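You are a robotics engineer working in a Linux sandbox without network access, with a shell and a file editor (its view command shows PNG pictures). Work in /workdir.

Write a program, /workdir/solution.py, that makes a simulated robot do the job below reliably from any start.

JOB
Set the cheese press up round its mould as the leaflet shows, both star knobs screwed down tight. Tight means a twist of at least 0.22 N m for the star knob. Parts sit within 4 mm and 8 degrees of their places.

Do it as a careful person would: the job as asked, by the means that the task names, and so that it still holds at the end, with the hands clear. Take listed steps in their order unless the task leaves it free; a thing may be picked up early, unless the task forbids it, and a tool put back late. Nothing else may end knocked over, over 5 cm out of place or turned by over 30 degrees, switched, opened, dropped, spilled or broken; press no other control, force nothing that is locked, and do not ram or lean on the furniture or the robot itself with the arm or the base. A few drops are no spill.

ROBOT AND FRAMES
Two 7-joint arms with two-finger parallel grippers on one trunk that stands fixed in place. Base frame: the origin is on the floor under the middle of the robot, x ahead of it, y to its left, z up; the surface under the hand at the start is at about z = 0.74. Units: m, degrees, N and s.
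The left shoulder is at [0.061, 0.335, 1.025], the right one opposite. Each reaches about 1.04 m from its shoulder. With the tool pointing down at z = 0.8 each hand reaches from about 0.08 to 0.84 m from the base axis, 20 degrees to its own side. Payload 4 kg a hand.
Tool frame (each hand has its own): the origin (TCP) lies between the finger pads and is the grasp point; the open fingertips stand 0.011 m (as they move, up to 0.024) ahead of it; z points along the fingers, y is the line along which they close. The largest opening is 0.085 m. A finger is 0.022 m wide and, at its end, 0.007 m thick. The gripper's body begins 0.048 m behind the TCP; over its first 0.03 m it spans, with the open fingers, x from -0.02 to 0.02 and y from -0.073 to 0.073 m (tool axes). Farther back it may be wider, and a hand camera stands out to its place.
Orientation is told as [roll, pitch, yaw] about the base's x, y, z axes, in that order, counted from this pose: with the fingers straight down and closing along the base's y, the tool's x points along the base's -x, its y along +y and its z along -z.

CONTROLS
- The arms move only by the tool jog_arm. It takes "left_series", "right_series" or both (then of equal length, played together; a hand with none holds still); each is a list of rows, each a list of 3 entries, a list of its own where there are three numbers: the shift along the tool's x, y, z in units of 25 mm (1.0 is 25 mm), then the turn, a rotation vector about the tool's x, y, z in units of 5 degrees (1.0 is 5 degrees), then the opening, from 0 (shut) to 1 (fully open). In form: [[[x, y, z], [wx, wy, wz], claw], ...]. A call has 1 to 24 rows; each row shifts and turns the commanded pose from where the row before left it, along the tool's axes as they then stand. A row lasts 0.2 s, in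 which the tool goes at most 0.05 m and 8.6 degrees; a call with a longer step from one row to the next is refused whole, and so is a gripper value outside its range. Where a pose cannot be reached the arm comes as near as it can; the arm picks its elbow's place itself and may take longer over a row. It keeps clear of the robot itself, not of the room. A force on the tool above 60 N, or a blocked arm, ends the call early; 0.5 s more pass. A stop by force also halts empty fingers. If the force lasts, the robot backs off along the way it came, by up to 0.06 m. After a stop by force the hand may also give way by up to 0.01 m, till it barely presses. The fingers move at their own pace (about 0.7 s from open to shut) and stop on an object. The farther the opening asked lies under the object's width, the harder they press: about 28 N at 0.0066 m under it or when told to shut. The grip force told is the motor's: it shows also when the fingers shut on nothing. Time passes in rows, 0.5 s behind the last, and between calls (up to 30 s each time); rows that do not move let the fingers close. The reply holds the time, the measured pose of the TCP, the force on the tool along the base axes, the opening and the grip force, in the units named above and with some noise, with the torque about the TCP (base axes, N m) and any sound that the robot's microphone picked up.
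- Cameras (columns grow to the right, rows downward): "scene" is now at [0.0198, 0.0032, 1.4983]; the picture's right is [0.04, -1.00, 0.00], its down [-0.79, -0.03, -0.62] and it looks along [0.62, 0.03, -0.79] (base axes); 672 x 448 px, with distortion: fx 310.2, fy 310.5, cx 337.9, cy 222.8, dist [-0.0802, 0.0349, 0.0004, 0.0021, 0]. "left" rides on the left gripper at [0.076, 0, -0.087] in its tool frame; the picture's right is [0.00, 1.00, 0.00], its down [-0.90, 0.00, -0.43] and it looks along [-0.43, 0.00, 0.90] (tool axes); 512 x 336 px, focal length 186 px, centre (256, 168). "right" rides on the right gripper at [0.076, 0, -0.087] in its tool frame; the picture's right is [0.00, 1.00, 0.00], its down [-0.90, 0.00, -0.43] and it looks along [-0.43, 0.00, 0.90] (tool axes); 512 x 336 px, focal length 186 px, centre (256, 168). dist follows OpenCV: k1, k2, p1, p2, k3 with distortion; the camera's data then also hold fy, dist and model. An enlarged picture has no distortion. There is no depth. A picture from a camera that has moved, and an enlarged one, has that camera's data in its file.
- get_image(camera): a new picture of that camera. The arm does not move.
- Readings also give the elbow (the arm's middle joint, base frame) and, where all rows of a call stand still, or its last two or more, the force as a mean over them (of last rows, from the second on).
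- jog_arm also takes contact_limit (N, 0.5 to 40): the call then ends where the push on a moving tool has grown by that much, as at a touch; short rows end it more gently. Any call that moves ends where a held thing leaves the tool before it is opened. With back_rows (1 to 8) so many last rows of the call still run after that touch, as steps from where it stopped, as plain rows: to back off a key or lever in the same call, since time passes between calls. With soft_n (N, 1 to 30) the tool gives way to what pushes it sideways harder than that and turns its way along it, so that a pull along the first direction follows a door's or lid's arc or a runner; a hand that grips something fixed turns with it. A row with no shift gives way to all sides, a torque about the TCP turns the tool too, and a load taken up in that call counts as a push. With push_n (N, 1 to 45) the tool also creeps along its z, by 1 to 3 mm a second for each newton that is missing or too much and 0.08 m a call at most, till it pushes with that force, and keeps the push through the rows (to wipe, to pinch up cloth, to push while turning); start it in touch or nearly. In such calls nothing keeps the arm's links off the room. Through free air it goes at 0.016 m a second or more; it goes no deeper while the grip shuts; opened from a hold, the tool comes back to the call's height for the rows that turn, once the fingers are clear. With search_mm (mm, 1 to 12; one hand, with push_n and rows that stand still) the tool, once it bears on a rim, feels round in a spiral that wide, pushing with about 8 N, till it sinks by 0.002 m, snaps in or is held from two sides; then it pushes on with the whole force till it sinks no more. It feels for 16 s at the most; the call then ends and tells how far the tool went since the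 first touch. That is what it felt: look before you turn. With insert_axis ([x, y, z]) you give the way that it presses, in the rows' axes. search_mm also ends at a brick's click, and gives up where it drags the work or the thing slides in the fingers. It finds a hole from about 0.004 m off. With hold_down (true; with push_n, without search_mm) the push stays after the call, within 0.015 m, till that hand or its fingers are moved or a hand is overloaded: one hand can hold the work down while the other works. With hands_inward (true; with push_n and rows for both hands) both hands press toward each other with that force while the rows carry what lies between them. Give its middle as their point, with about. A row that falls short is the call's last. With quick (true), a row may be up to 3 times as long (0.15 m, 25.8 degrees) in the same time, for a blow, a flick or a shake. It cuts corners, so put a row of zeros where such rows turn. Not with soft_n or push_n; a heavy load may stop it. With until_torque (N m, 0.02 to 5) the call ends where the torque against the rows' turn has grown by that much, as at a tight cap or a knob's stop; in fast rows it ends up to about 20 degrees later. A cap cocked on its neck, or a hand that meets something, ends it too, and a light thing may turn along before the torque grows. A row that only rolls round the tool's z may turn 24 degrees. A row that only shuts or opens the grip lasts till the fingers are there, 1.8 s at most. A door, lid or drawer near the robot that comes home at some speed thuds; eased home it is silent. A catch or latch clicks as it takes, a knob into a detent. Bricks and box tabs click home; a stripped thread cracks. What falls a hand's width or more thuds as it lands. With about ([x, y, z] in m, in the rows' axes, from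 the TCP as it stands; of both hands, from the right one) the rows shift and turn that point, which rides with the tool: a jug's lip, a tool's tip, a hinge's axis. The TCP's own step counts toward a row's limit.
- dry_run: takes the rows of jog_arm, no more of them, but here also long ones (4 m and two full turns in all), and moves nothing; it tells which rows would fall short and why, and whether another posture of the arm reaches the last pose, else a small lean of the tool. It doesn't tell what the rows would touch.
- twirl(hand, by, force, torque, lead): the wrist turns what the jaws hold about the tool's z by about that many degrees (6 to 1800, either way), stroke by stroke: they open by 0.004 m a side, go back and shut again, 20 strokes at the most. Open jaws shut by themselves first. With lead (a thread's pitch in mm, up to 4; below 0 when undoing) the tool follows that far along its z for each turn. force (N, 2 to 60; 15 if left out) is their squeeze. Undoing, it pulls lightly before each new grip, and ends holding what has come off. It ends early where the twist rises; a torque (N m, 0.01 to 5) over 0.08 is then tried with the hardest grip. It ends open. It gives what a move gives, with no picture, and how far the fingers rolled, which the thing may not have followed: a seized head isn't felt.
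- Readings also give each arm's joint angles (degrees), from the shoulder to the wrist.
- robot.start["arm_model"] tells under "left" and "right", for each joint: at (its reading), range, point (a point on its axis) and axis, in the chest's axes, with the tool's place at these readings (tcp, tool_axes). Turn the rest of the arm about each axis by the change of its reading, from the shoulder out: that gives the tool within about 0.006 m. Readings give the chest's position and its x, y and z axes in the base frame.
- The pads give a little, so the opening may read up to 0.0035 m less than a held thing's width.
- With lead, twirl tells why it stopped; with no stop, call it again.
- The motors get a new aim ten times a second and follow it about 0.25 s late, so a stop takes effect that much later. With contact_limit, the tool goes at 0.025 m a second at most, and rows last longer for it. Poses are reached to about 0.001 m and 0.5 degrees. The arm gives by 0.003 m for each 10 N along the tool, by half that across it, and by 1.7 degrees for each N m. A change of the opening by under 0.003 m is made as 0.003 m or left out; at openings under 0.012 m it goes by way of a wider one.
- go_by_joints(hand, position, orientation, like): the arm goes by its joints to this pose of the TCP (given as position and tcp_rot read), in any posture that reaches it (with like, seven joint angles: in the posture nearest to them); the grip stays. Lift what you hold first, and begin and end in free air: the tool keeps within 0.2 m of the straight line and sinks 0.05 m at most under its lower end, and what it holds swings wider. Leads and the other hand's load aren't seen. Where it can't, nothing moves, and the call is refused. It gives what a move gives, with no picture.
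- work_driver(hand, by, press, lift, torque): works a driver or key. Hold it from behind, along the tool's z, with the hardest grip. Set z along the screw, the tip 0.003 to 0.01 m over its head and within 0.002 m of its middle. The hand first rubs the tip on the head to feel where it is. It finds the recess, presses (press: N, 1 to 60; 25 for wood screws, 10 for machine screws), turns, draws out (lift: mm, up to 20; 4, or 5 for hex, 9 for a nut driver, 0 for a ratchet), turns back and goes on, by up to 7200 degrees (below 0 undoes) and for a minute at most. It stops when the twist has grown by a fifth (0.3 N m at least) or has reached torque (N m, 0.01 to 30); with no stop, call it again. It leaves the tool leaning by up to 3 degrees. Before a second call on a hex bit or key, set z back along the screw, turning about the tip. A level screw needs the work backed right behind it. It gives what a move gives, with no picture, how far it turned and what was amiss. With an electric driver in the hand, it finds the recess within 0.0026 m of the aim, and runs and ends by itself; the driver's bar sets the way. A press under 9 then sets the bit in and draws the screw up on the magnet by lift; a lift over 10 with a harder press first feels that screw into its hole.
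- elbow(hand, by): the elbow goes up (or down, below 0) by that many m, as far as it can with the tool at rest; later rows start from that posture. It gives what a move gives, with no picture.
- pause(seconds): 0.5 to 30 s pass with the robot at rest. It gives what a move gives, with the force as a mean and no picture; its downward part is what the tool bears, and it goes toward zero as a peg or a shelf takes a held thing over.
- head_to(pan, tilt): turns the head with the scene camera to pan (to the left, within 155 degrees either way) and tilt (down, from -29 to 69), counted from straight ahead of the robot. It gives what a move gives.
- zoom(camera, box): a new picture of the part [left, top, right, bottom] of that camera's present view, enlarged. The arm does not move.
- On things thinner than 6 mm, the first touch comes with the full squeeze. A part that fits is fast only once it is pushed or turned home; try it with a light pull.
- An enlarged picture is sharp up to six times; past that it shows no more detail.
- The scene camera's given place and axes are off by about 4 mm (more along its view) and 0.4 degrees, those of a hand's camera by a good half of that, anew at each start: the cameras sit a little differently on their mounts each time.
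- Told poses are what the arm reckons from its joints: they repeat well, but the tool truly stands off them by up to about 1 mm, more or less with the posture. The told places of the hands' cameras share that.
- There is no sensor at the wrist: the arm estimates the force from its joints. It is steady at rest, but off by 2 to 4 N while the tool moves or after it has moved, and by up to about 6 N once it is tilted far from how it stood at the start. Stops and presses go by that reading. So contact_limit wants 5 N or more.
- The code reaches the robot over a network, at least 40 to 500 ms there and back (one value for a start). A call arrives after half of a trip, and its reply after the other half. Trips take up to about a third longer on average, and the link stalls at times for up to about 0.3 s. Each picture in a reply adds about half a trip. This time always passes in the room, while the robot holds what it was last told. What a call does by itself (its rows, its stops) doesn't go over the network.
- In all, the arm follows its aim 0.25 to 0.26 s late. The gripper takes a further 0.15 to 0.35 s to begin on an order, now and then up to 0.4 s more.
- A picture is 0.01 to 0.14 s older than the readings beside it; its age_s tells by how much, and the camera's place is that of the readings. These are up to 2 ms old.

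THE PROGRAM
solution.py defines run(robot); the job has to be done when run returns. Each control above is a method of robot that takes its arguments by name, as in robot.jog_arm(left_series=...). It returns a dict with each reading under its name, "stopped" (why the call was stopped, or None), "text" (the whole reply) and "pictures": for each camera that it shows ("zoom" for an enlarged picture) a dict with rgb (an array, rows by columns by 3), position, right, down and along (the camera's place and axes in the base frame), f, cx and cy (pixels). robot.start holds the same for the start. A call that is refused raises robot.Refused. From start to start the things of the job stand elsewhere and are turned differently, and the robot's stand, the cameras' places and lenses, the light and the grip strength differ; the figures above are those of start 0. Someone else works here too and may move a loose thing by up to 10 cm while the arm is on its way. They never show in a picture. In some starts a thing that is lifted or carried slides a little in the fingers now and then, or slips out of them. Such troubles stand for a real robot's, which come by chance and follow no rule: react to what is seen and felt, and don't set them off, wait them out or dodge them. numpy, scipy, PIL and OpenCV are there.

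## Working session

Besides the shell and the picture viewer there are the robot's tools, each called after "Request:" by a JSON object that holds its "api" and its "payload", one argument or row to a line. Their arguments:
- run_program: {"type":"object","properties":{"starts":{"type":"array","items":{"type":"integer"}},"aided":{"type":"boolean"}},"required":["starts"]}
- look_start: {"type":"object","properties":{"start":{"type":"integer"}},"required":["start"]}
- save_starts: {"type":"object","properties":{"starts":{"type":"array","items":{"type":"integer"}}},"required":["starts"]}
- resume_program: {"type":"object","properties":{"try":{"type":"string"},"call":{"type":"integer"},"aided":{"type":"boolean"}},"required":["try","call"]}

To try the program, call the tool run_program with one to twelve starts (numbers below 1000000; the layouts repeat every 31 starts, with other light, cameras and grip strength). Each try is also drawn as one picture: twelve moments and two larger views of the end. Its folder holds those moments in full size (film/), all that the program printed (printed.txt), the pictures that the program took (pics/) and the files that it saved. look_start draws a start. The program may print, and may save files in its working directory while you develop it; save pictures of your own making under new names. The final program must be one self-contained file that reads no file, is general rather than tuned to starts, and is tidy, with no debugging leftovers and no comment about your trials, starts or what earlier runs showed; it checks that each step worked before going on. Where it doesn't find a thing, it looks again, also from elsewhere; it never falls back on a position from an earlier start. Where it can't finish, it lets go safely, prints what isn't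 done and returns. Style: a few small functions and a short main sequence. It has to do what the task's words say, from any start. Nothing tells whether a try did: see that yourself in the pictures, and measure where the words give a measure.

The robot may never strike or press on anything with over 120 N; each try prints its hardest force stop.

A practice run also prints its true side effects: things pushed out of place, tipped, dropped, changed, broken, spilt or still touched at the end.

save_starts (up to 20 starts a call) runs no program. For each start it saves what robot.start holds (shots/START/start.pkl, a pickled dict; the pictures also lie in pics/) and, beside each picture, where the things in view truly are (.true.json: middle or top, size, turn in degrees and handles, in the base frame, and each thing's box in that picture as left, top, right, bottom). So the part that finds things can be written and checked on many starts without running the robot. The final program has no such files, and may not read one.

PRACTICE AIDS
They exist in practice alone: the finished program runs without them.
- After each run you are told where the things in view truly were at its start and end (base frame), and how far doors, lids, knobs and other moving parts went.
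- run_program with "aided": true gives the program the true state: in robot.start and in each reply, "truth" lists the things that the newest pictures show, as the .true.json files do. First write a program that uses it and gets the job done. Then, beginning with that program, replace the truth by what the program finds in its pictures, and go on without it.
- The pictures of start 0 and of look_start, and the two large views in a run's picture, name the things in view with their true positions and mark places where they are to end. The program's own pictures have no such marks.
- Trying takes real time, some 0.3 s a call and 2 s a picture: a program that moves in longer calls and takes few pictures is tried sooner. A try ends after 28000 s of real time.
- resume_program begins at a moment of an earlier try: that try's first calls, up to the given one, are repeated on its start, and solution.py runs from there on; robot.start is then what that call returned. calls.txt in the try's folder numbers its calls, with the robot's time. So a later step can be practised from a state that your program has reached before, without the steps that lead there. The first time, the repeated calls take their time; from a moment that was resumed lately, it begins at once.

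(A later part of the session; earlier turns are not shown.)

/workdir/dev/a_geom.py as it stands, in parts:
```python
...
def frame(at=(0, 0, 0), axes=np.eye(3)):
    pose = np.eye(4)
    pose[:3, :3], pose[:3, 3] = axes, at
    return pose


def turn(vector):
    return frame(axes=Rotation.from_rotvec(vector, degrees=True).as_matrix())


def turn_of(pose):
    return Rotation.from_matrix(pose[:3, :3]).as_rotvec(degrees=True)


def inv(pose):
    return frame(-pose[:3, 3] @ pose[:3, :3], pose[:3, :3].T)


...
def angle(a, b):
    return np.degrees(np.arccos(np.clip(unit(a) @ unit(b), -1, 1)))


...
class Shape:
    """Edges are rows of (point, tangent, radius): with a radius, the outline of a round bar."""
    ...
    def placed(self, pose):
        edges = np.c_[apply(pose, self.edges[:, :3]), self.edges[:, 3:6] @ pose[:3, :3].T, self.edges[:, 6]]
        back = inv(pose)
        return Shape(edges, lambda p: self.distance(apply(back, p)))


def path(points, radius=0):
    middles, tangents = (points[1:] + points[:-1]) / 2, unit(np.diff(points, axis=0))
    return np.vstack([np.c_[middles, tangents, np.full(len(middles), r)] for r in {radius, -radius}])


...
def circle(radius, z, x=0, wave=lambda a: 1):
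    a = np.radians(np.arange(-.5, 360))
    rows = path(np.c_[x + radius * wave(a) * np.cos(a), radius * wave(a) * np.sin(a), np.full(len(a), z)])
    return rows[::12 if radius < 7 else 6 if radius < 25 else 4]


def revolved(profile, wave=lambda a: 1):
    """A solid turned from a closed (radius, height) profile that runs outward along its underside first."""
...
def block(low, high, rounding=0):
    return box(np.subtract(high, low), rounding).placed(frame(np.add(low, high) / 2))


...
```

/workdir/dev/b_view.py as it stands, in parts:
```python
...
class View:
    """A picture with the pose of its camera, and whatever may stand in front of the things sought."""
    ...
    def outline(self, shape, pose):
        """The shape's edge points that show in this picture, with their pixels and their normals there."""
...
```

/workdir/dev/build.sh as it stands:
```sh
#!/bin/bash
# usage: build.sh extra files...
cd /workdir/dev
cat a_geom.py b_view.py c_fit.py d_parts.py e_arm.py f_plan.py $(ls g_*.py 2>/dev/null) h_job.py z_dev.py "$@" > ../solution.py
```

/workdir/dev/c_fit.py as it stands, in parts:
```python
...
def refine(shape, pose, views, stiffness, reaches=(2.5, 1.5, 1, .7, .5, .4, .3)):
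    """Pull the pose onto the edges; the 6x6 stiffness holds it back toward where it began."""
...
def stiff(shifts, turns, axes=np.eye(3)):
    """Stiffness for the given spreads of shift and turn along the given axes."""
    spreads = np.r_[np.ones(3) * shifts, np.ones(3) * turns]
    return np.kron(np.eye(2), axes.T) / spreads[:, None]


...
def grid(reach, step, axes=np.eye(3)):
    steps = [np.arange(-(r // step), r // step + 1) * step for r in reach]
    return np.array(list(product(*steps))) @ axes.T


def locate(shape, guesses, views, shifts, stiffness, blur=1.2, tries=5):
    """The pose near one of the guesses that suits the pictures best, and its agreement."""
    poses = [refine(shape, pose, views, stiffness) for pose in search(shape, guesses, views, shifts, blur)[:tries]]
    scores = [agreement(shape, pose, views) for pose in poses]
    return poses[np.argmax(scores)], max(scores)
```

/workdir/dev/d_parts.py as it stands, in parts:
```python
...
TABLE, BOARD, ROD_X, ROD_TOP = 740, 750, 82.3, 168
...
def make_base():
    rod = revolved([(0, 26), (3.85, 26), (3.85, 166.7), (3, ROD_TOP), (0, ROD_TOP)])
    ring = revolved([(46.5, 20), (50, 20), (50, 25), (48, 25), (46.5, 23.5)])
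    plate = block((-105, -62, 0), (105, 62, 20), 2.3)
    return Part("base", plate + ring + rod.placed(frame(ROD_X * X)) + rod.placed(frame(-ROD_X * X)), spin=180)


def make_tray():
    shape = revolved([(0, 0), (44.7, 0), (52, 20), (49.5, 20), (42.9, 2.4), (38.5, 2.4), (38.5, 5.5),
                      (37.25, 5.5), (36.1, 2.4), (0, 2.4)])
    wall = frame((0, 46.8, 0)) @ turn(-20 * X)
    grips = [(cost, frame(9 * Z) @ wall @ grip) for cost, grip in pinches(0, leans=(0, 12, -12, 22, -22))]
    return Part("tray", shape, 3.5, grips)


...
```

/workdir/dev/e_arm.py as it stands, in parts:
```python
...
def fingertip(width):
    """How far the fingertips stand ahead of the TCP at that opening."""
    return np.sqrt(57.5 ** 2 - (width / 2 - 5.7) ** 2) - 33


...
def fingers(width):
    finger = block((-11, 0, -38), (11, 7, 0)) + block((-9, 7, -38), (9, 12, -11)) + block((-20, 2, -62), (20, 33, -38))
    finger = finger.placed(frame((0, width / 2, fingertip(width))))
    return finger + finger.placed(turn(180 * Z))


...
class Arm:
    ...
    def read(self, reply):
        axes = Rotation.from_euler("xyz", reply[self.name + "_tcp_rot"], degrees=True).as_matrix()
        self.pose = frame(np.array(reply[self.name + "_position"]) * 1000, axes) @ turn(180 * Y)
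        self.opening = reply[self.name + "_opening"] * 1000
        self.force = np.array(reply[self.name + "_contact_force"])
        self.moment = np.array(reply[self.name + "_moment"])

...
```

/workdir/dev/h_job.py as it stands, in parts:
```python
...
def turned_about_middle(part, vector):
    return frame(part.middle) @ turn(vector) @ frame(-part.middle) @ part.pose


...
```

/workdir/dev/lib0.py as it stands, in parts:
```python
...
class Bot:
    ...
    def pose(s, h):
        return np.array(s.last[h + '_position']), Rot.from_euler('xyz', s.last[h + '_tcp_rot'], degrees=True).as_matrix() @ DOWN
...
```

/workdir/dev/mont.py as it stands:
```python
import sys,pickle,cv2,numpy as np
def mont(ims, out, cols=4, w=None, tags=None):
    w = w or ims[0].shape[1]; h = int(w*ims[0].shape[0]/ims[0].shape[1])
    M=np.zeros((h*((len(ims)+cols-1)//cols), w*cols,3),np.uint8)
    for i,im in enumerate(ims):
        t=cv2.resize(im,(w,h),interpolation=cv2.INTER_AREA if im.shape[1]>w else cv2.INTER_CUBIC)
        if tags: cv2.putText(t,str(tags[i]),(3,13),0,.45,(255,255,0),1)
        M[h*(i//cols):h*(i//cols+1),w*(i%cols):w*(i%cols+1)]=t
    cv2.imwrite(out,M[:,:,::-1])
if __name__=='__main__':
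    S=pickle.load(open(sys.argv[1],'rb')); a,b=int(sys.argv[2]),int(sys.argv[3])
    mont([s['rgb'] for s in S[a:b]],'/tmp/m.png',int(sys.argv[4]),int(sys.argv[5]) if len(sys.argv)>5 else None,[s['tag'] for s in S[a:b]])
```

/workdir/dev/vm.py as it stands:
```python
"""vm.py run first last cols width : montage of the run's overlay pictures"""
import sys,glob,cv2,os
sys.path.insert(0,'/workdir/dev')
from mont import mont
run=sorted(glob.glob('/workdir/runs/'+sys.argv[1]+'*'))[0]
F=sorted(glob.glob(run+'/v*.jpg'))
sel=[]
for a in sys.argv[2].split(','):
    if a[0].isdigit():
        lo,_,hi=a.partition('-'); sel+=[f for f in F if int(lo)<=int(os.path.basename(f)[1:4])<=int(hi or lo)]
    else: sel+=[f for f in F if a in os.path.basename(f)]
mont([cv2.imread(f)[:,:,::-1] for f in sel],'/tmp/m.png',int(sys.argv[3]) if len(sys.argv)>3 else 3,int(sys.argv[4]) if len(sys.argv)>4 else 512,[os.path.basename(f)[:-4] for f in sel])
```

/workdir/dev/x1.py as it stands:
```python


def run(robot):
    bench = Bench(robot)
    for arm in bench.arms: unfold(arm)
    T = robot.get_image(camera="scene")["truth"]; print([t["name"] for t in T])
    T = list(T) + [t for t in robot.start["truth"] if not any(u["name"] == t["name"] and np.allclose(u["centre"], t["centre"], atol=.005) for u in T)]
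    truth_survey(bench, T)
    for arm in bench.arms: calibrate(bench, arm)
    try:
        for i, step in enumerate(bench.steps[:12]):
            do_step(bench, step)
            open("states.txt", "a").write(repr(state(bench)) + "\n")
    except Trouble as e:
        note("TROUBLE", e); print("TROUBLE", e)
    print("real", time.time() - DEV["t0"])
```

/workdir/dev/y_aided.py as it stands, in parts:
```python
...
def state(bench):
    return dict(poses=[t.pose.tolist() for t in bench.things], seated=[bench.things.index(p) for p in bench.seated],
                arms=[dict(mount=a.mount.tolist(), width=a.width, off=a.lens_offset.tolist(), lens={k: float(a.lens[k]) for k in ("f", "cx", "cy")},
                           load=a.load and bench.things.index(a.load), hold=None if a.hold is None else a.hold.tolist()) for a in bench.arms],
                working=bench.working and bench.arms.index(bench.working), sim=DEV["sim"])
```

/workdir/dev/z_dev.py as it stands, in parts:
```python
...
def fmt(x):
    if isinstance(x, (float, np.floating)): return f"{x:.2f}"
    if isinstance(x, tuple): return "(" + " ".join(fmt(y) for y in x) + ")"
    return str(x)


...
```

```bash
cd /workdir
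cat runs/009_start10/log.txt; ls runs/009_start10; python3 dev/vm.py 009 9-20 3 560
```

```text
[47] calibration view left 0.53 [-0.31 -3.62  1.57  0.02  0.08 -0.01]
[47] calibration view left 0.52 [-0.67  2.79 -3.03  0.06 -0.27  0.  ]
[47] calibration view left 0.58 [-3.92  2.73  0.34  0.17 -0.16 -0.05]
[47] calibration view left 0.54 [-3.63 -2.2   0.85  0.28  0.09  0.11]
[47] calibration left [-1.12 -0.08  0.03  0.05 -0.05  0.07  2.91  1.67  1.07 -0.12 -0.09 -0.12] [array([-0.24,  0.21, -0.72,  0.01,  0.03, -0.02]), array([ 0.17,  0.56,  2.61, -0.01,  0.05,  0.02]), array([ 0.19, -0.63, -1.13,  0.03,  0.  ,  0.1 ]), array([-0.13, -0.14, -0.78, -0.08, -0.03, -0.1 ])]
[85] calibration view right 0.59 [ 1.26  0.44  2.58  0.09 -0.2   0.01]
[85] calibration view right 0.52 [-1.87 -1.71 -0.2  -0.04  0.08 -0.11]
[85] calibration view right 0.59 [-2.56 -0.39  0.92 -0.14  0.23  0.19]
[85] calibration view right 0.59 [-0.13  1.08  2.49  0.03  0.06  0.05]
[85] calibration right [-0.19 -0.47  0.19 -0.02  0.01 -0.   -1.16 -0.53  1.3  -0.08 -0.12 -0.03] [array([-0.06, -0.24, -0.68, -0.03,  0.1 ,  0.03]), array([ 0.07, -0.27,  1.22, -0.12, -0.01,  0.11]), array([ 0.22,  0.28,  0.17,  0.1 , -0.08, -0.16]), array([-0.23,  0.23, -0.83,  0.07, -0.03,  0.01])]
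[85] plan tray 3.00 (left 20.00 -15.00 60.07)
[107] inspect tray 0.45 [619.2   74.78 751.05] [ 0.08  0.8  -0.  ]
[107] plan tray 2.72 (left 19.73 15.13 60.07)
[122] grip tray 4.60 [0.  0.5 4.1]
[130] held tray 0.25 [-1.47 -0.1   5.34  0.09 -3.72  0.07] 3.20
[130] seen base 0.42 [-0.55  1.17 -0.    0.11  0.22 -0.2 ] [ 1.18  0.55 -0.  ]
[142]   STOP left jog_arm stopped in row 11 (left hand): the force on the tool changed by as much as was asked; the commanded pose now lies on the row's line, as far along as the tool got [534.8 -81.8 810.6] [3.1 0.8 1.1]
[142] lowered [ 1.39 -0.18  3.55 -0.52 -0.36  0.2 ] [ 2.  -0.5 -0.8] [3.1 0.8 1.1] [0.03 0.16 0.06]
[149] seen tray 0.32 [-3.52  0.61  0.03  0.12  0.1  -0.02] [ 0.33  1.88 24.14]
[149] plan mould 0.08 (right 0.00 -90.00 -45.14)
[168] inspect mould 0.68 [ 628.86 -295.03  751.62] [-0.22 -0.02 -0.  ]
[168] plan mould 0.08 (right 0.22 -90.00 -45.14)
[185] grip mould 70.00 [ 1.   0.6 -0.3]
[194] held mould 0.65 [ 1.23 -0.21  2.51 -0.33  0.29  0.01] 69.60
[194] seen tray 0.42 [-0.54  1.24  0.87 -0.    0.05 -0.03] [ 1.58  2.43 25.  ]
[205]   STOP right jog_arm stopped in row 6 (right hand): the force on the tool changed by as much as was asked; the commanded pose now lies on the row's line, as far along as the tool got [ 580.4 -108.2  826.5] [ 3.1  0.3 -0.3]
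[205] lowered [ 0.64 -0.71  7.9  -0.16 -0.4   0.03] [ 2.7 -0.1 -0.7] [ 3.1  0.3 -0.3] [-0.24 -0.15 -0.01]
[205] TROUBLE the mould does not go in
calls.txt
film
film.png
log.txt
pics
printed.txt
solution.py
states.txt
v001_cal.jpg
v002_cal.jpg
v003_cal.jpg
v004_cal.jpg
v005_cal.jpg
v006_cal.jpg
v007_cal.jpg
v008_cal.jpg
v009_see_tray.jpg
v010_see_tray.jpg
v011_held_tray.jpg
v012_host_base.jpg
v013_host_tray.jpg
v014_see_mould.jpg
v015_see_mould.jpg
v016_held_mould.jpg
v017_host_tray.jpg
views.pkl
```

View /tmp/m.png

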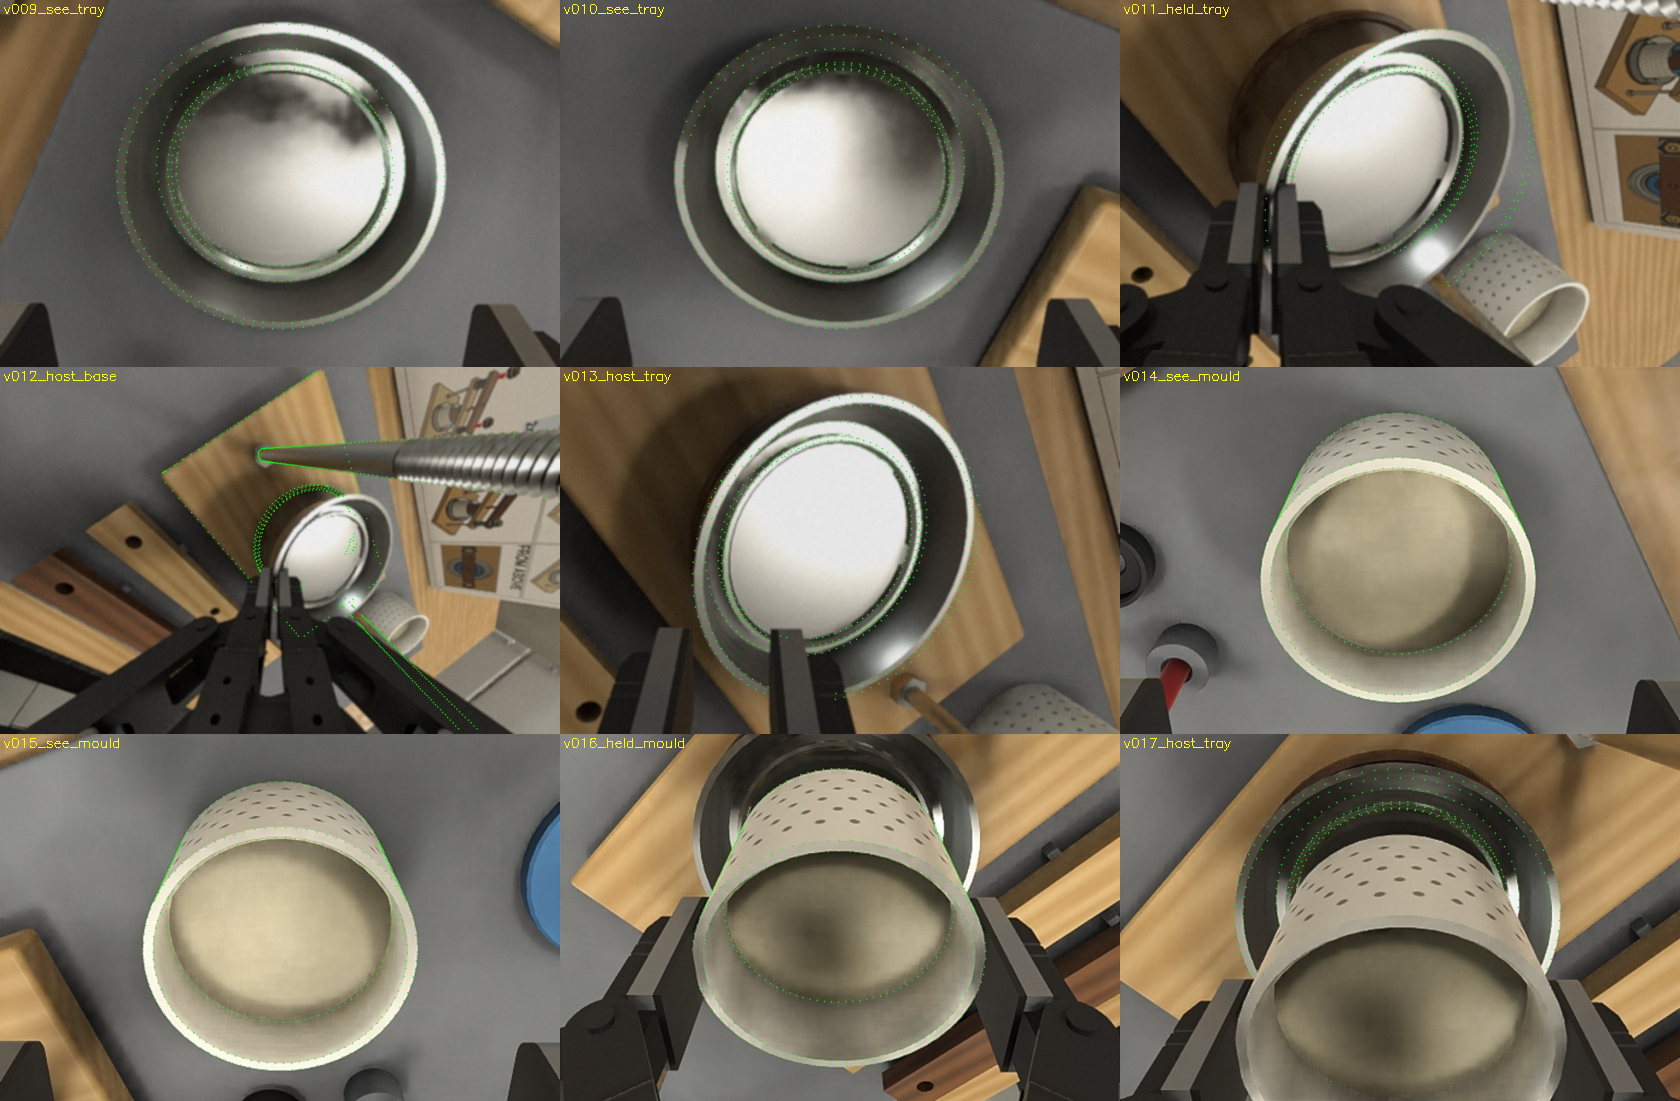

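```bash
cd /workdir && cat > dev/u.py <<'E'
"""offline header: exec(open('/workdir/dev/u.py').read())"""
import glob,os,sys,json
sys.path.insert(0,'/workdir/dev')
from mont import mont
for _f in ['a_geom.py','b_view.py','c_fit.py','d_parts.py','e_arm.py','f_plan.py']+sorted(os.path.basename(x) for x in glob.glob('/workdir/dev/g_*.py'))+['h_job.py','z_dev.py','y_aided.py']:
    exec(compile(open('/workdir/dev/'+_f).read(),_f,'exec'))
def note(*a): print(*[fmt(x) for x in a])
def dev_shot(*a): pass
def load(run):
    p=sorted(glob.glob('/workdir/runs/'+run+'*'))[0]; out={}
    with open(p+'/views.pkl','rb') as f:
        while True:
            try: d=pickle.load(f)
            except EOFError: break
            out[d['n']]=d
    return out
def mk(d,pose=None):
    v=View(dict(d,rgb=cv2.imdecode(d['png'],1)),d['pose'] if pose is None else pose,[] if d['opening'] is None else [fingers(round(d['opening'])).placed(d['tool'])]); v.tool=d['tool']; return v
def draw(v,shape,pose,col=(0,255,0),k=2,im=None):
    if im is None: im=cv2.resize(v.rgb,None,fx=k,fy=k,interpolation=cv2.INTER_CUBIC)
    for u in v.outline(shape,pose)[1]: cv2.circle(im,tuple(np.round((u+.5)*k-.5).astype(int).tolist()),1,col,-1)
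    return im
E
cat > /tmp/o.py <<'E'
exec(open('/workdir/dev/u.py').read())
D=load('009'); tray=make_tray()
d=D[11]; v=mk(d); tray.pose=d['fits'][0]; ax=v.tool[:3,:3]
g=[turned_about_middle(tray,a*ax[:,0]+b*ax[:,1]) for a in range(-20,21,4) for b in (-4,0,4)]
p,s=locate(tray.shape,g,[v],grid((6,6,10),1.5,ax),stiff(10,10),1.5)
print(s,'tilt',angle(p[:3,2],Z),'axis in tool',p[:3,2]@ax,'pos in tool',(inv(v.tool)@p)[:3,3])
ims=[draw(v,tray.shape,p)]
d=D[13]; v=mk(d); tray.pose=d['fits'][0]
g=[turned_about_middle(tray,(a,b,0)) for a in range(-8,9,4) for b in range(-8,9,4)]
p,s=locate(tray.shape,g,[v],grid((6,6,6),1.5),stiff(10,10),1.5); print(s,p[:3,3],p[:3,2]); ims.append(draw(v,tray.shape,p))
base=make_base()
rod = revolved([(0, 26), (3.85, 26), (3.85, 166.7), (3, ROD_TOP), (0, ROD_TOP)])
ring = revolved([(46.5, 20), (50, 20), (50, 25), (48, 25), (46.5, 23.5)])
plate = block((-105, -62, 0), (105, 62, 20), 2.3)
for n in range(1,9):
    d=D[n]; v=mk(d); P=d['fits'][0]; out=[]
    for sh in (plate,ring,rod.placed(frame(ROD_X * X)) + rod.placed(frame(-ROD_X * X))):
        p=refine(Shape(sh.edges,base.shape.distance),P,[v],stiff(10,.05)); out.append(p[:3,3]-[585,-110,750])
    print(n,'cam',v.pose[:3,3]-[585,-110,750],P[:3,3]-[585,-110,750],*out)
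ims+=[draw(mk(D[n]),base.shape,D[n]['fits'][0]) for n in (2,3)]
mont(ims,'/tmp/m.png',2,900)
E
python3 /tmp/o.py
```

```text
0.37940905327726215 tilt 7.661705547487526 axis in tool [ 0.    0.47 -0.88] pos in tool [ 0.49 34.86 50.91]
0.4066931827832008 [ 580.73 -108.1   774.54] [ 0.03 -0.02  1.  ]
1 cam [-87.4 -24.8 322.9] [-0.31 -3.62  1.57] [-0.22 -3.34  2.19] [-0.6  -3.46 -0.29] [-0.42 -3.7   1.6 ]
2 cam [  9.4  90.  323.5] [-0.67  2.79 -3.03] [-0.25  3.9   1.71] [-0.45  2.71 -3.56] [-0.7   2.76 -3.16]
3 cam [-59.6 114.4 303.9] [-3.92  2.73  0.34] [-3.85  2.7   0.56] [-3.92  2.7  -0.53] [-3.85  2.64  0.33]
4 cam [-122.3   39.3  304.6] [-3.63 -2.2   0.85] [-3.57 -1.81  1.67] [-3.83 -2.32  0.36] [-3.67 -2.16  0.79]
5 cam [-72.95  48.85 322.97] [0.14 0.36 2.6 ] [0.69 0.68 0.9 ] [-0.19  0.4   0.15] [0.14 0.34 2.82]
6 cam [-21.45 -91.55 320.87] [-2.99 -1.78 -0.17] [-3.06 -2.46  1.65] [-2.85 -1.08 -2.65] [-2.98 -1.75  1.57]
7 cam [-95.85 -89.25 304.27] [-3.68 -0.47  0.95] [-3.6  -0.61  1.11] [-3.93 -0.31  0.13] [-3.77 -0.45  1.2 ]
8 cam [-129.45    2.55  304.97] [-1.26  1.    2.52] [-0.85  1.23  2.55] [-1.14  1.06  1.14] [-1.32  0.9   2.51]
```

View /tmp/m.png

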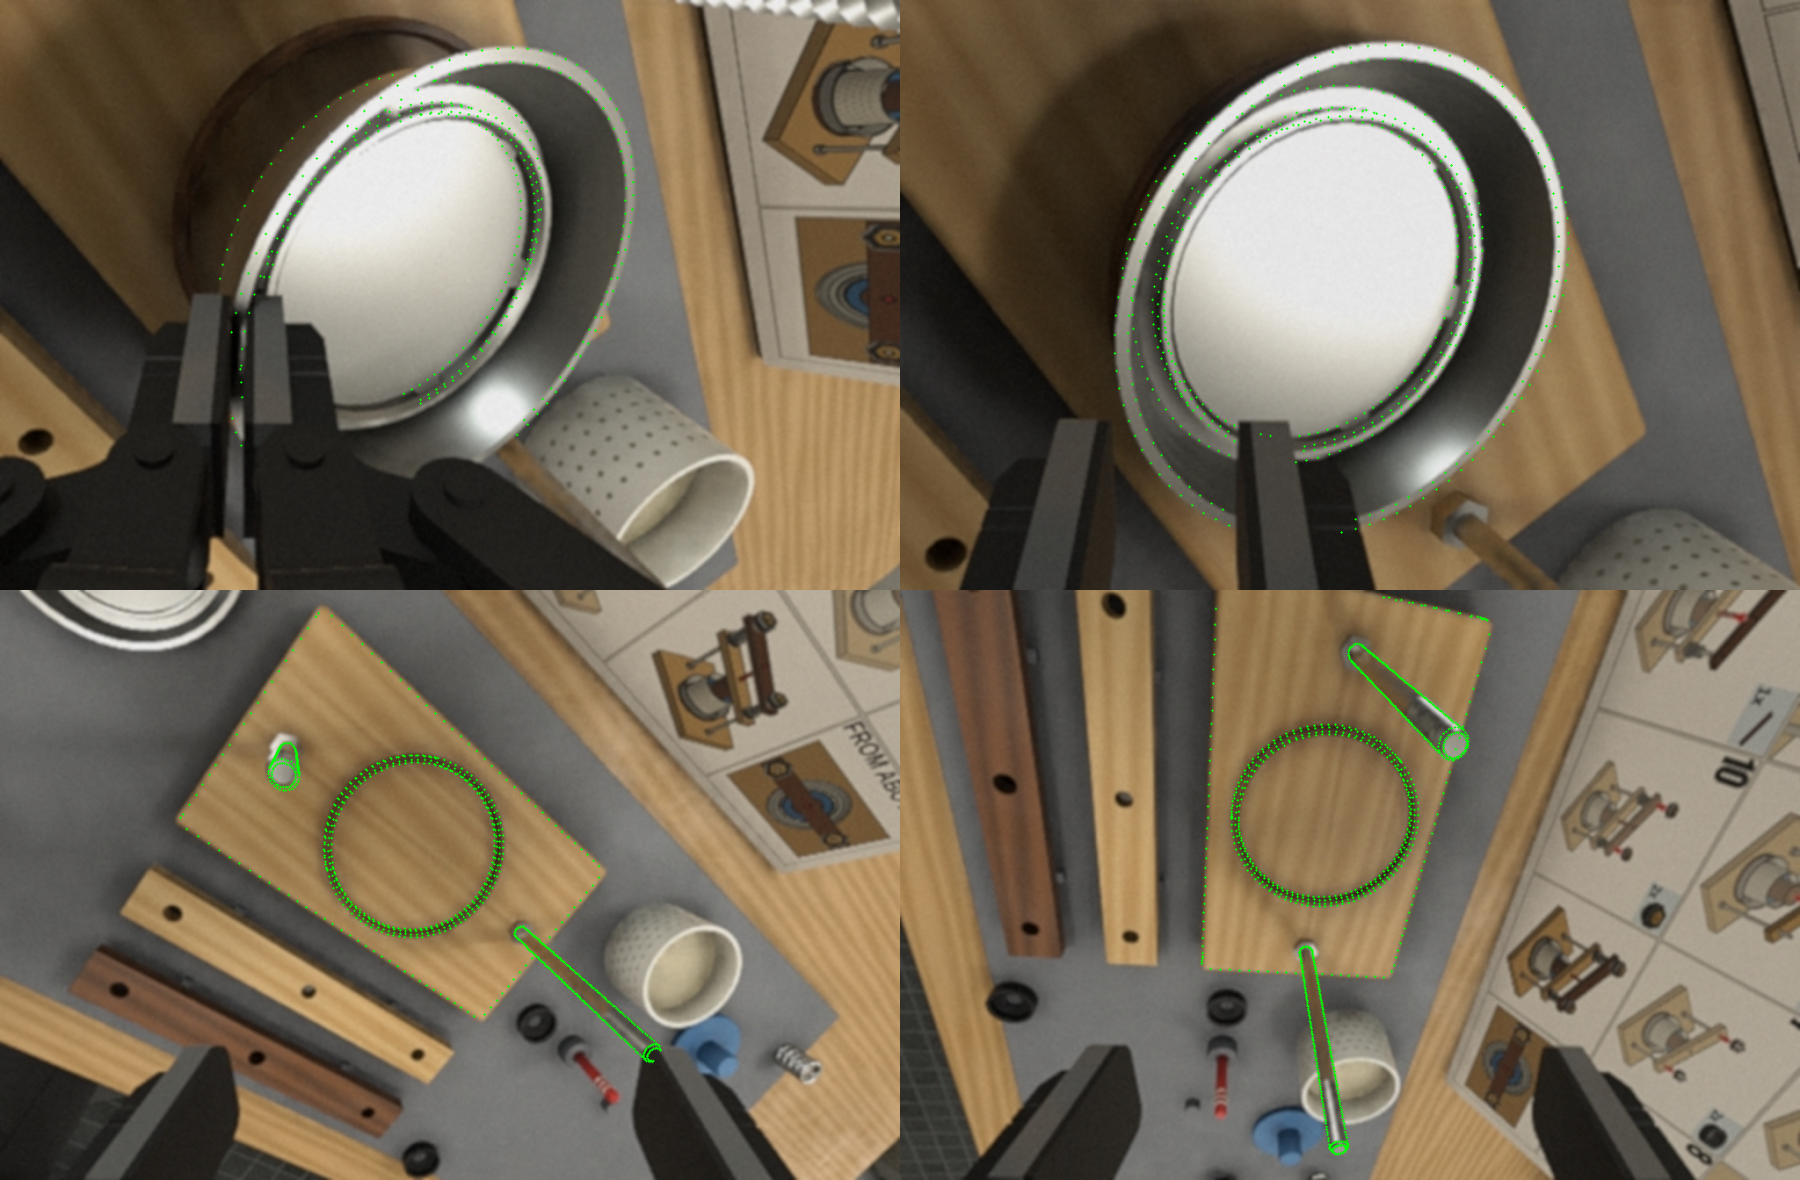

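```bash
cd /workdir && cat > /tmp/o.py <<'E'
exec(open('/workdir/dev/u.py').read())
D=load('009'); tray=make_tray()
d=D[11]; v=mk(d); ax=v.tool[:3,:3]
hold0=inv(tray.grips[0][1]@frame(-fingertip(3.5)*Z))
piv=frame((0,0,18))
g=[v.tool@piv@turn(a*X+b*Y)@inv(piv)@hold0 for a in range(-30,31,3) for b in (-4,0,4)]
p,s=locate(tray.shape,g,[v],grid((3,2,5),1,ax),stiff(10,10),1.5)
print(s,'tilt',angle(p[:3,2],Z),'axis in tool',p[:3,2]@ax,'pos in tool',(inv(v.tool)@p)[:3,3],'nominal',hold0[:3,2],hold0[:3,3])
ims=[draw(v,tray.shape,p)]
for run in ('006_start0','006_start10'):
    for s in pickle.load(open(f'runs/{run}/shots.pkl','rb')):
        if s['tag'] in('leftfinger-1','rightfinger1') or s['tag']=='leftshut' and run[-2:]=='t0': ims.append(s['rgb']); print(s['tag'],s['f'],s['opening'])
mont(ims,'/tmp/m.png',3,640)
E
python3 /tmp/o.py
```

```text
0.38929975747984247 tilt 5.036182359106387 axis in tool [ 0.01  0.42 -0.91] pos in tool [-0.21 36.22 53.13] nominal [ 0.    0.34 -0.94] [ 0.   40.9  48.83]
leftfinger-1 747.4 {'left': 0.0853, 'right': 0.0853}
leftshut 819.6 {'left': 0.0, 'right': 0.0853}
rightfinger1 747.4 {'left': 0.0853, 'right': 0.0853}
leftfinger-1 747.4 {'left': 0.0851, 'right': 0.0851}
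rightfinger1 747.4 {'left': 0.0847, 'right': 0.0851}
```

View /tmp/m.png

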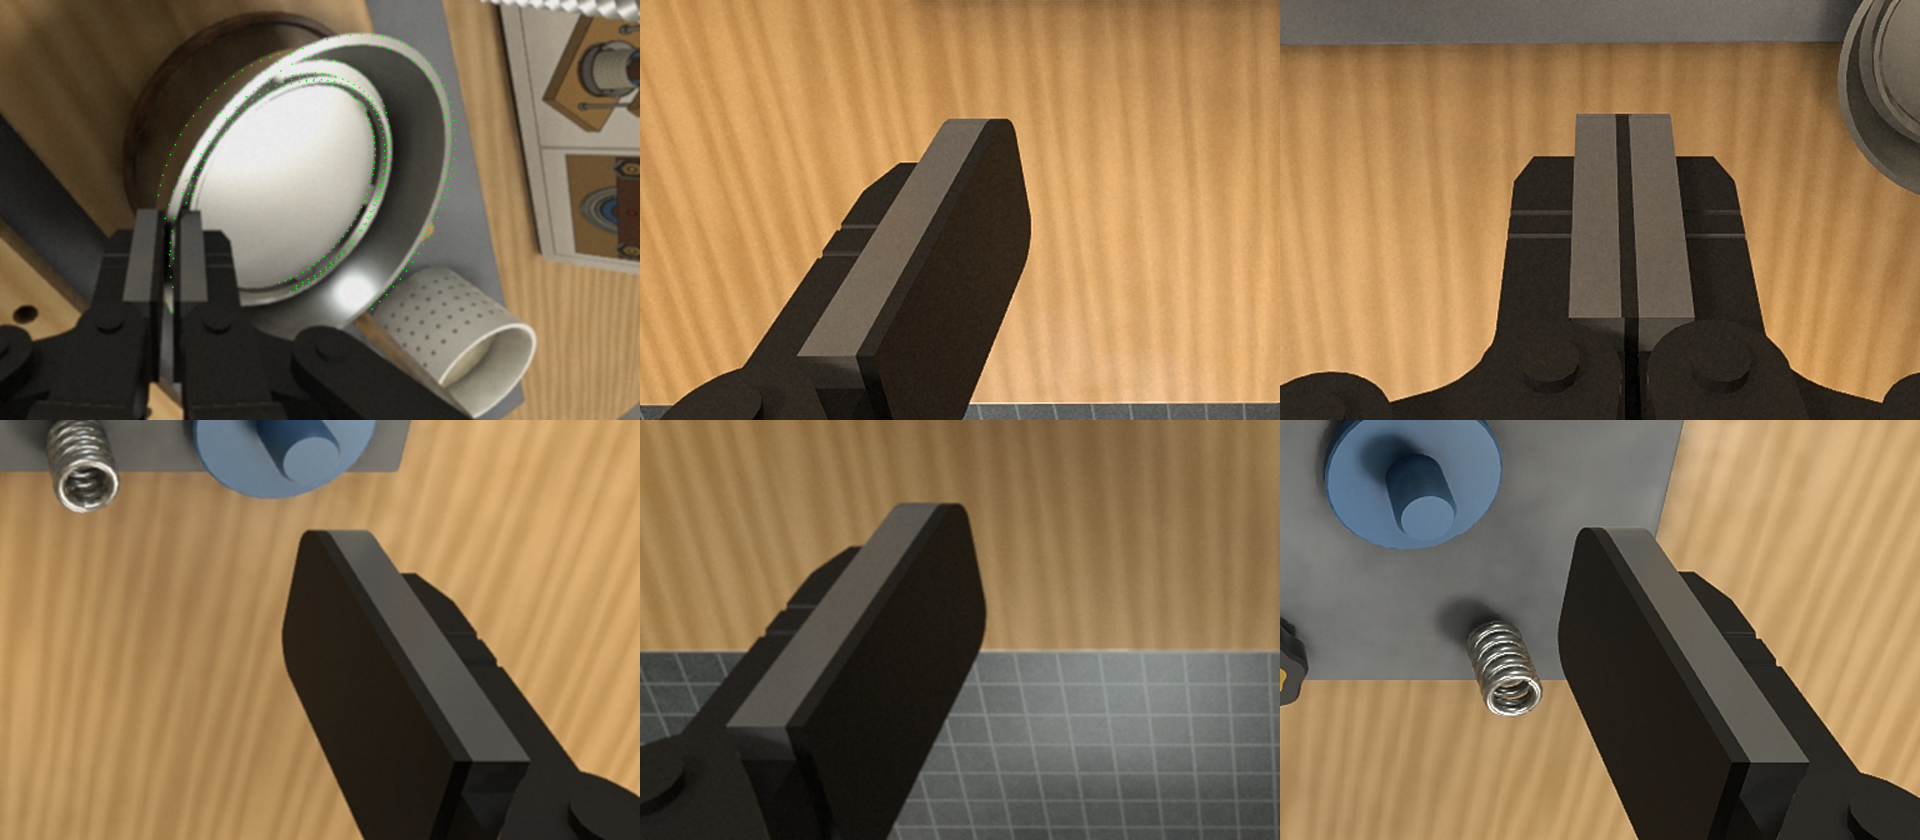

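```bash
cd /workdir && cat > /tmp/o.py <<'E'
exec(open('/workdir/dev/u.py').read())
D=load('009'); tray=make_tray()
d=D[11]; v=mk(d); ax=v.tool[:3,:3]
hold0=inv(tray.grips[0][1]@frame(-fingertip(3.5)*Z))
piv=frame((0,0,18)); ims=[]
for a in (0,6,12,18):
    p=v.tool@piv@turn(a*X)@inv(piv)@hold0
    ims.append(draw(v,tray.shape,p)); 
rim=Shape(np.vstack([circle(52,20),circle(49.5,20),circle(36.1,2.4)]),tray.shape.distance)
R=[]
for a in range(-6,25,2):
    p=v.tool@piv@turn(a*X)@inv(piv)@hold0
    p,s=locate(rim,[p],[v],grid((3,1,6),1,ax),stiff(10,10),1.5)
    R.append((s,p)); print(a,s,'tilt',angle(p[:3,2],Z),'axis in tool',p[:3,2]@ax,(inv(v.tool)@p)[:3,3])
p=max(R,key=lambda r:r[0])[1]; ims.append(draw(v,tray.shape,p))
mont(ims,'/tmp/m.png',3,640)
E
python3 /tmp/o.py
```

```text
-6 0.13921008632876605 tilt 5.1741628680947125 axis in tool [ 0.01  0.26 -0.97] [-0.09 42.52 49.75]
-4 0.224602178157699 tilt 3.322643130559473 axis in tool [-0.    0.29 -0.96] [-0.95 41.38 51.15]
-2 0.254971772397612 tilt 1.8177386435417988 axis in tool [ 0.03  0.33 -0.94] [-0.52 40.73 53.19]
0 0.25453307935249364 tilt 1.808115236877803 axis in tool [ 0.02  0.33 -0.95] [-1.76 41.31 57.48]
2 0.30153919973851917 tilt 2.5439531296597604 axis in tool [ 0.01  0.38 -0.92] [-1.85 38.18 55.59]
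4 0.40661452972547657 tilt 5.0587376841067915 axis in tool [ 0.02  0.42 -0.91] [-1.42 37.82 57.68]
6 0.45651742965029396 tilt 5.721005897543432 axis in tool [ 0.02  0.43 -0.9 ] [-0.6  36.73 55.64]
8 0.4197166405115554 tilt 7.8955333553591105 axis in tool [ 0.01  0.47 -0.88] [-0.52 36.42 52.76]
10 0.4297127971643102 tilt 8.236444040721528 axis in tool [ 0.01  0.47 -0.88] [-0.37 36.4  52.89]
12 0.30915683395530885 tilt 10.600655250486685 axis in tool [ 0.01  0.51 -0.86] [-0.25 36.02 52.08]
14 0.16877436002064877 tilt 12.96077095274278 axis in tool [-0.02  0.55 -0.84] [-2.31 31.94 66.02]
16 0.1643417509083701 tilt 15.235263962161286 axis in tool [-0.02  0.58 -0.82] [-2.78 30.42 66.51]
18 0.15186811632254033 tilt 17.85891438992151 axis in tool [ 0.01  0.62 -0.79] [-3.76 28.38 66.95]
20 0.15034402492258206 tilt 19.5850285411108 axis in tool [-0.01  0.64 -0.77] [-3.47 27.23 65.18]
22 0.20457977007504838 tilt 21.832968579705074 axis in tool [-0.02  0.67 -0.74] [-2.23 24.79 59.51]
24 0.1666198804869343 tilt 23.633431216377 axis in tool [ 0.    0.69 -0.72] [-3.36 24.52 58.47]
```

View /tmp/m.png

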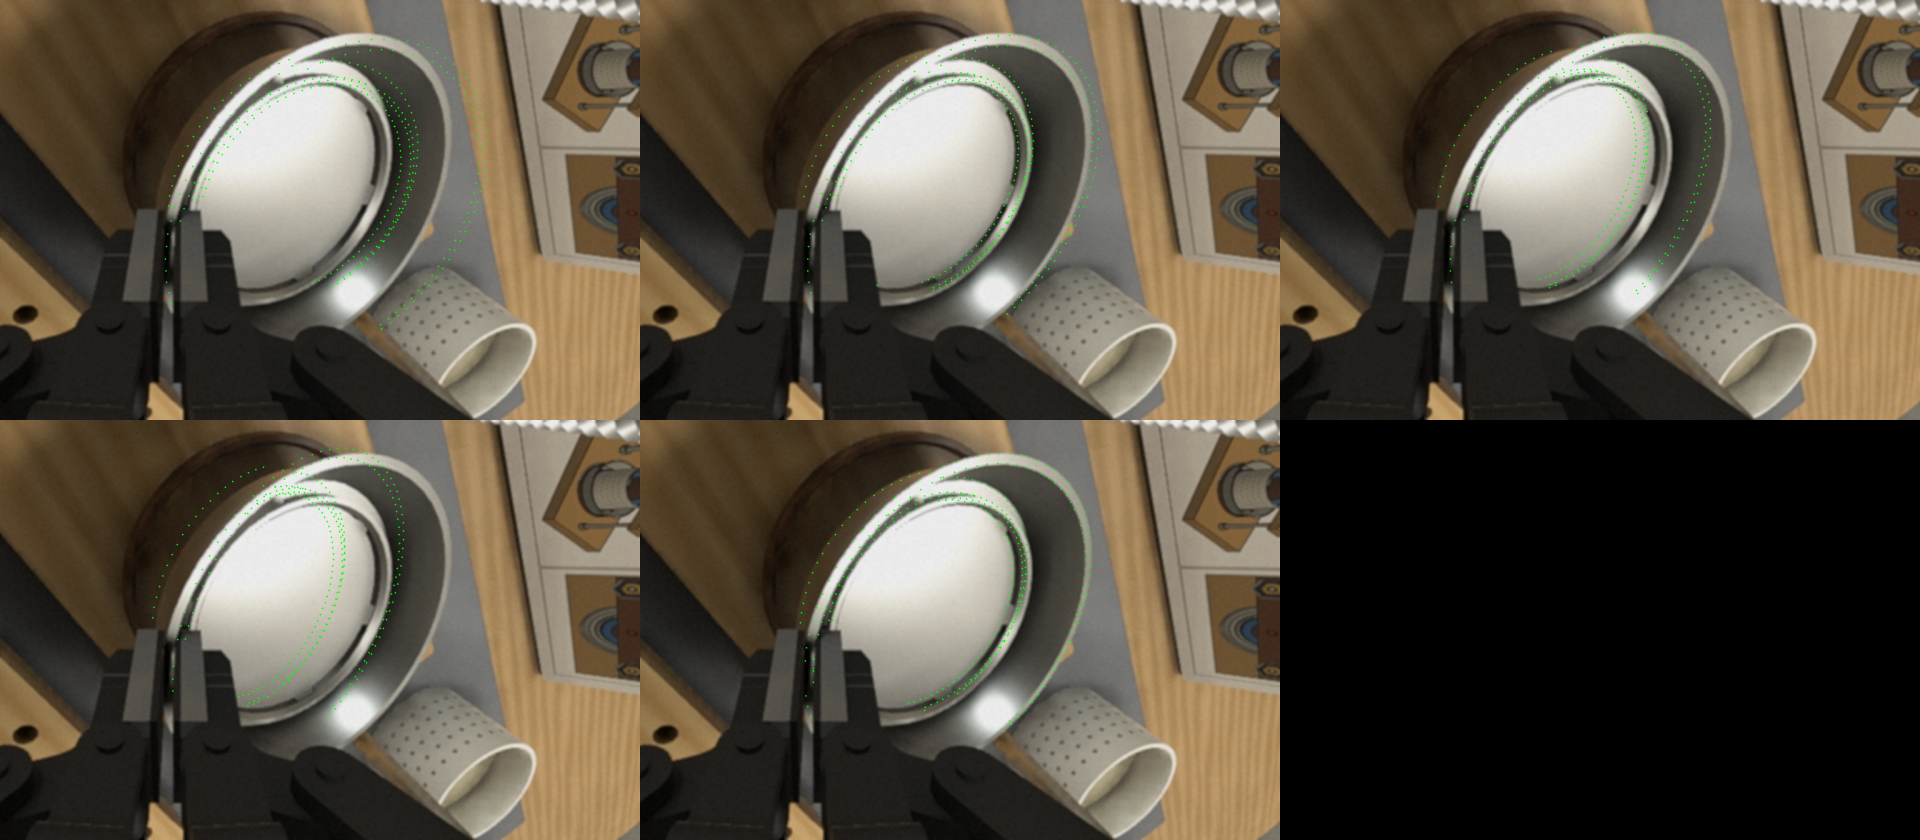

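```bash
cd /workdir && cat > /tmp/o.py <<'E'
exec(open('/workdir/dev/u.py').read())
D=load('009'); tray=make_tray()
d=D[11]; v=mk(d); ax=v.tool[:3,:3]
hold0=inv(tray.grips[0][1]@frame(-fingertip(3.5)*Z))
piv=frame((0,0,18)); ims=[]
g=[v.tool@piv@turn(a*X+b*Y+c*Z)@inv(piv)@hold0 for a in range(0,13,3) for b in (-10,-5,0,5,10) for c in range(-15,16,3)]
p,s=locate(tray.shape,g,[v],grid((2,1,4),1,ax),stiff(10,10),1.5,12)
print(s,'tilt',angle(p[:3,2],Z),'axis in tool',p[:3,2]@ax,'pos in tool',(inv(v.tool)@p)[:3,3],'nominal',hold0[:3,2],hold0[:3,3],turn_of(inv(v.tool)@p@inv(hold0)))
ims.append(draw(v,tray.shape,p))
d=D[13]; v=mk(d); tray.pose=d['fits'][0]
g=[turned_about_middle(tray,(a,b,0)) for a in range(-9,10,3) for b in range(-9,10,3)]
p,s=locate(tray.shape,g,[v],grid((9,9,6),1.5),stiff(10,10),1.5,12); print(s,p[:3,3],p[:3,2]); ims.append(draw(v,tray.shape,p))
mont(ims,'/tmp/m.png',2,900)
E
python3 /tmp/o.py
```

```text
0.38961011982891897 tilt 5.891140725681373 axis in tool [ 0.01  0.44 -0.9 ] pos in tool [-0.2  36.3  54.68] nominal [ 0.    0.34 -0.94] [ 0.   40.9  48.83] [ 5.97  0.3  -2.87]
0.4372645537662998 [ 580.74 -108.4   775.75] [ 0.06 -0.09  0.99]
```

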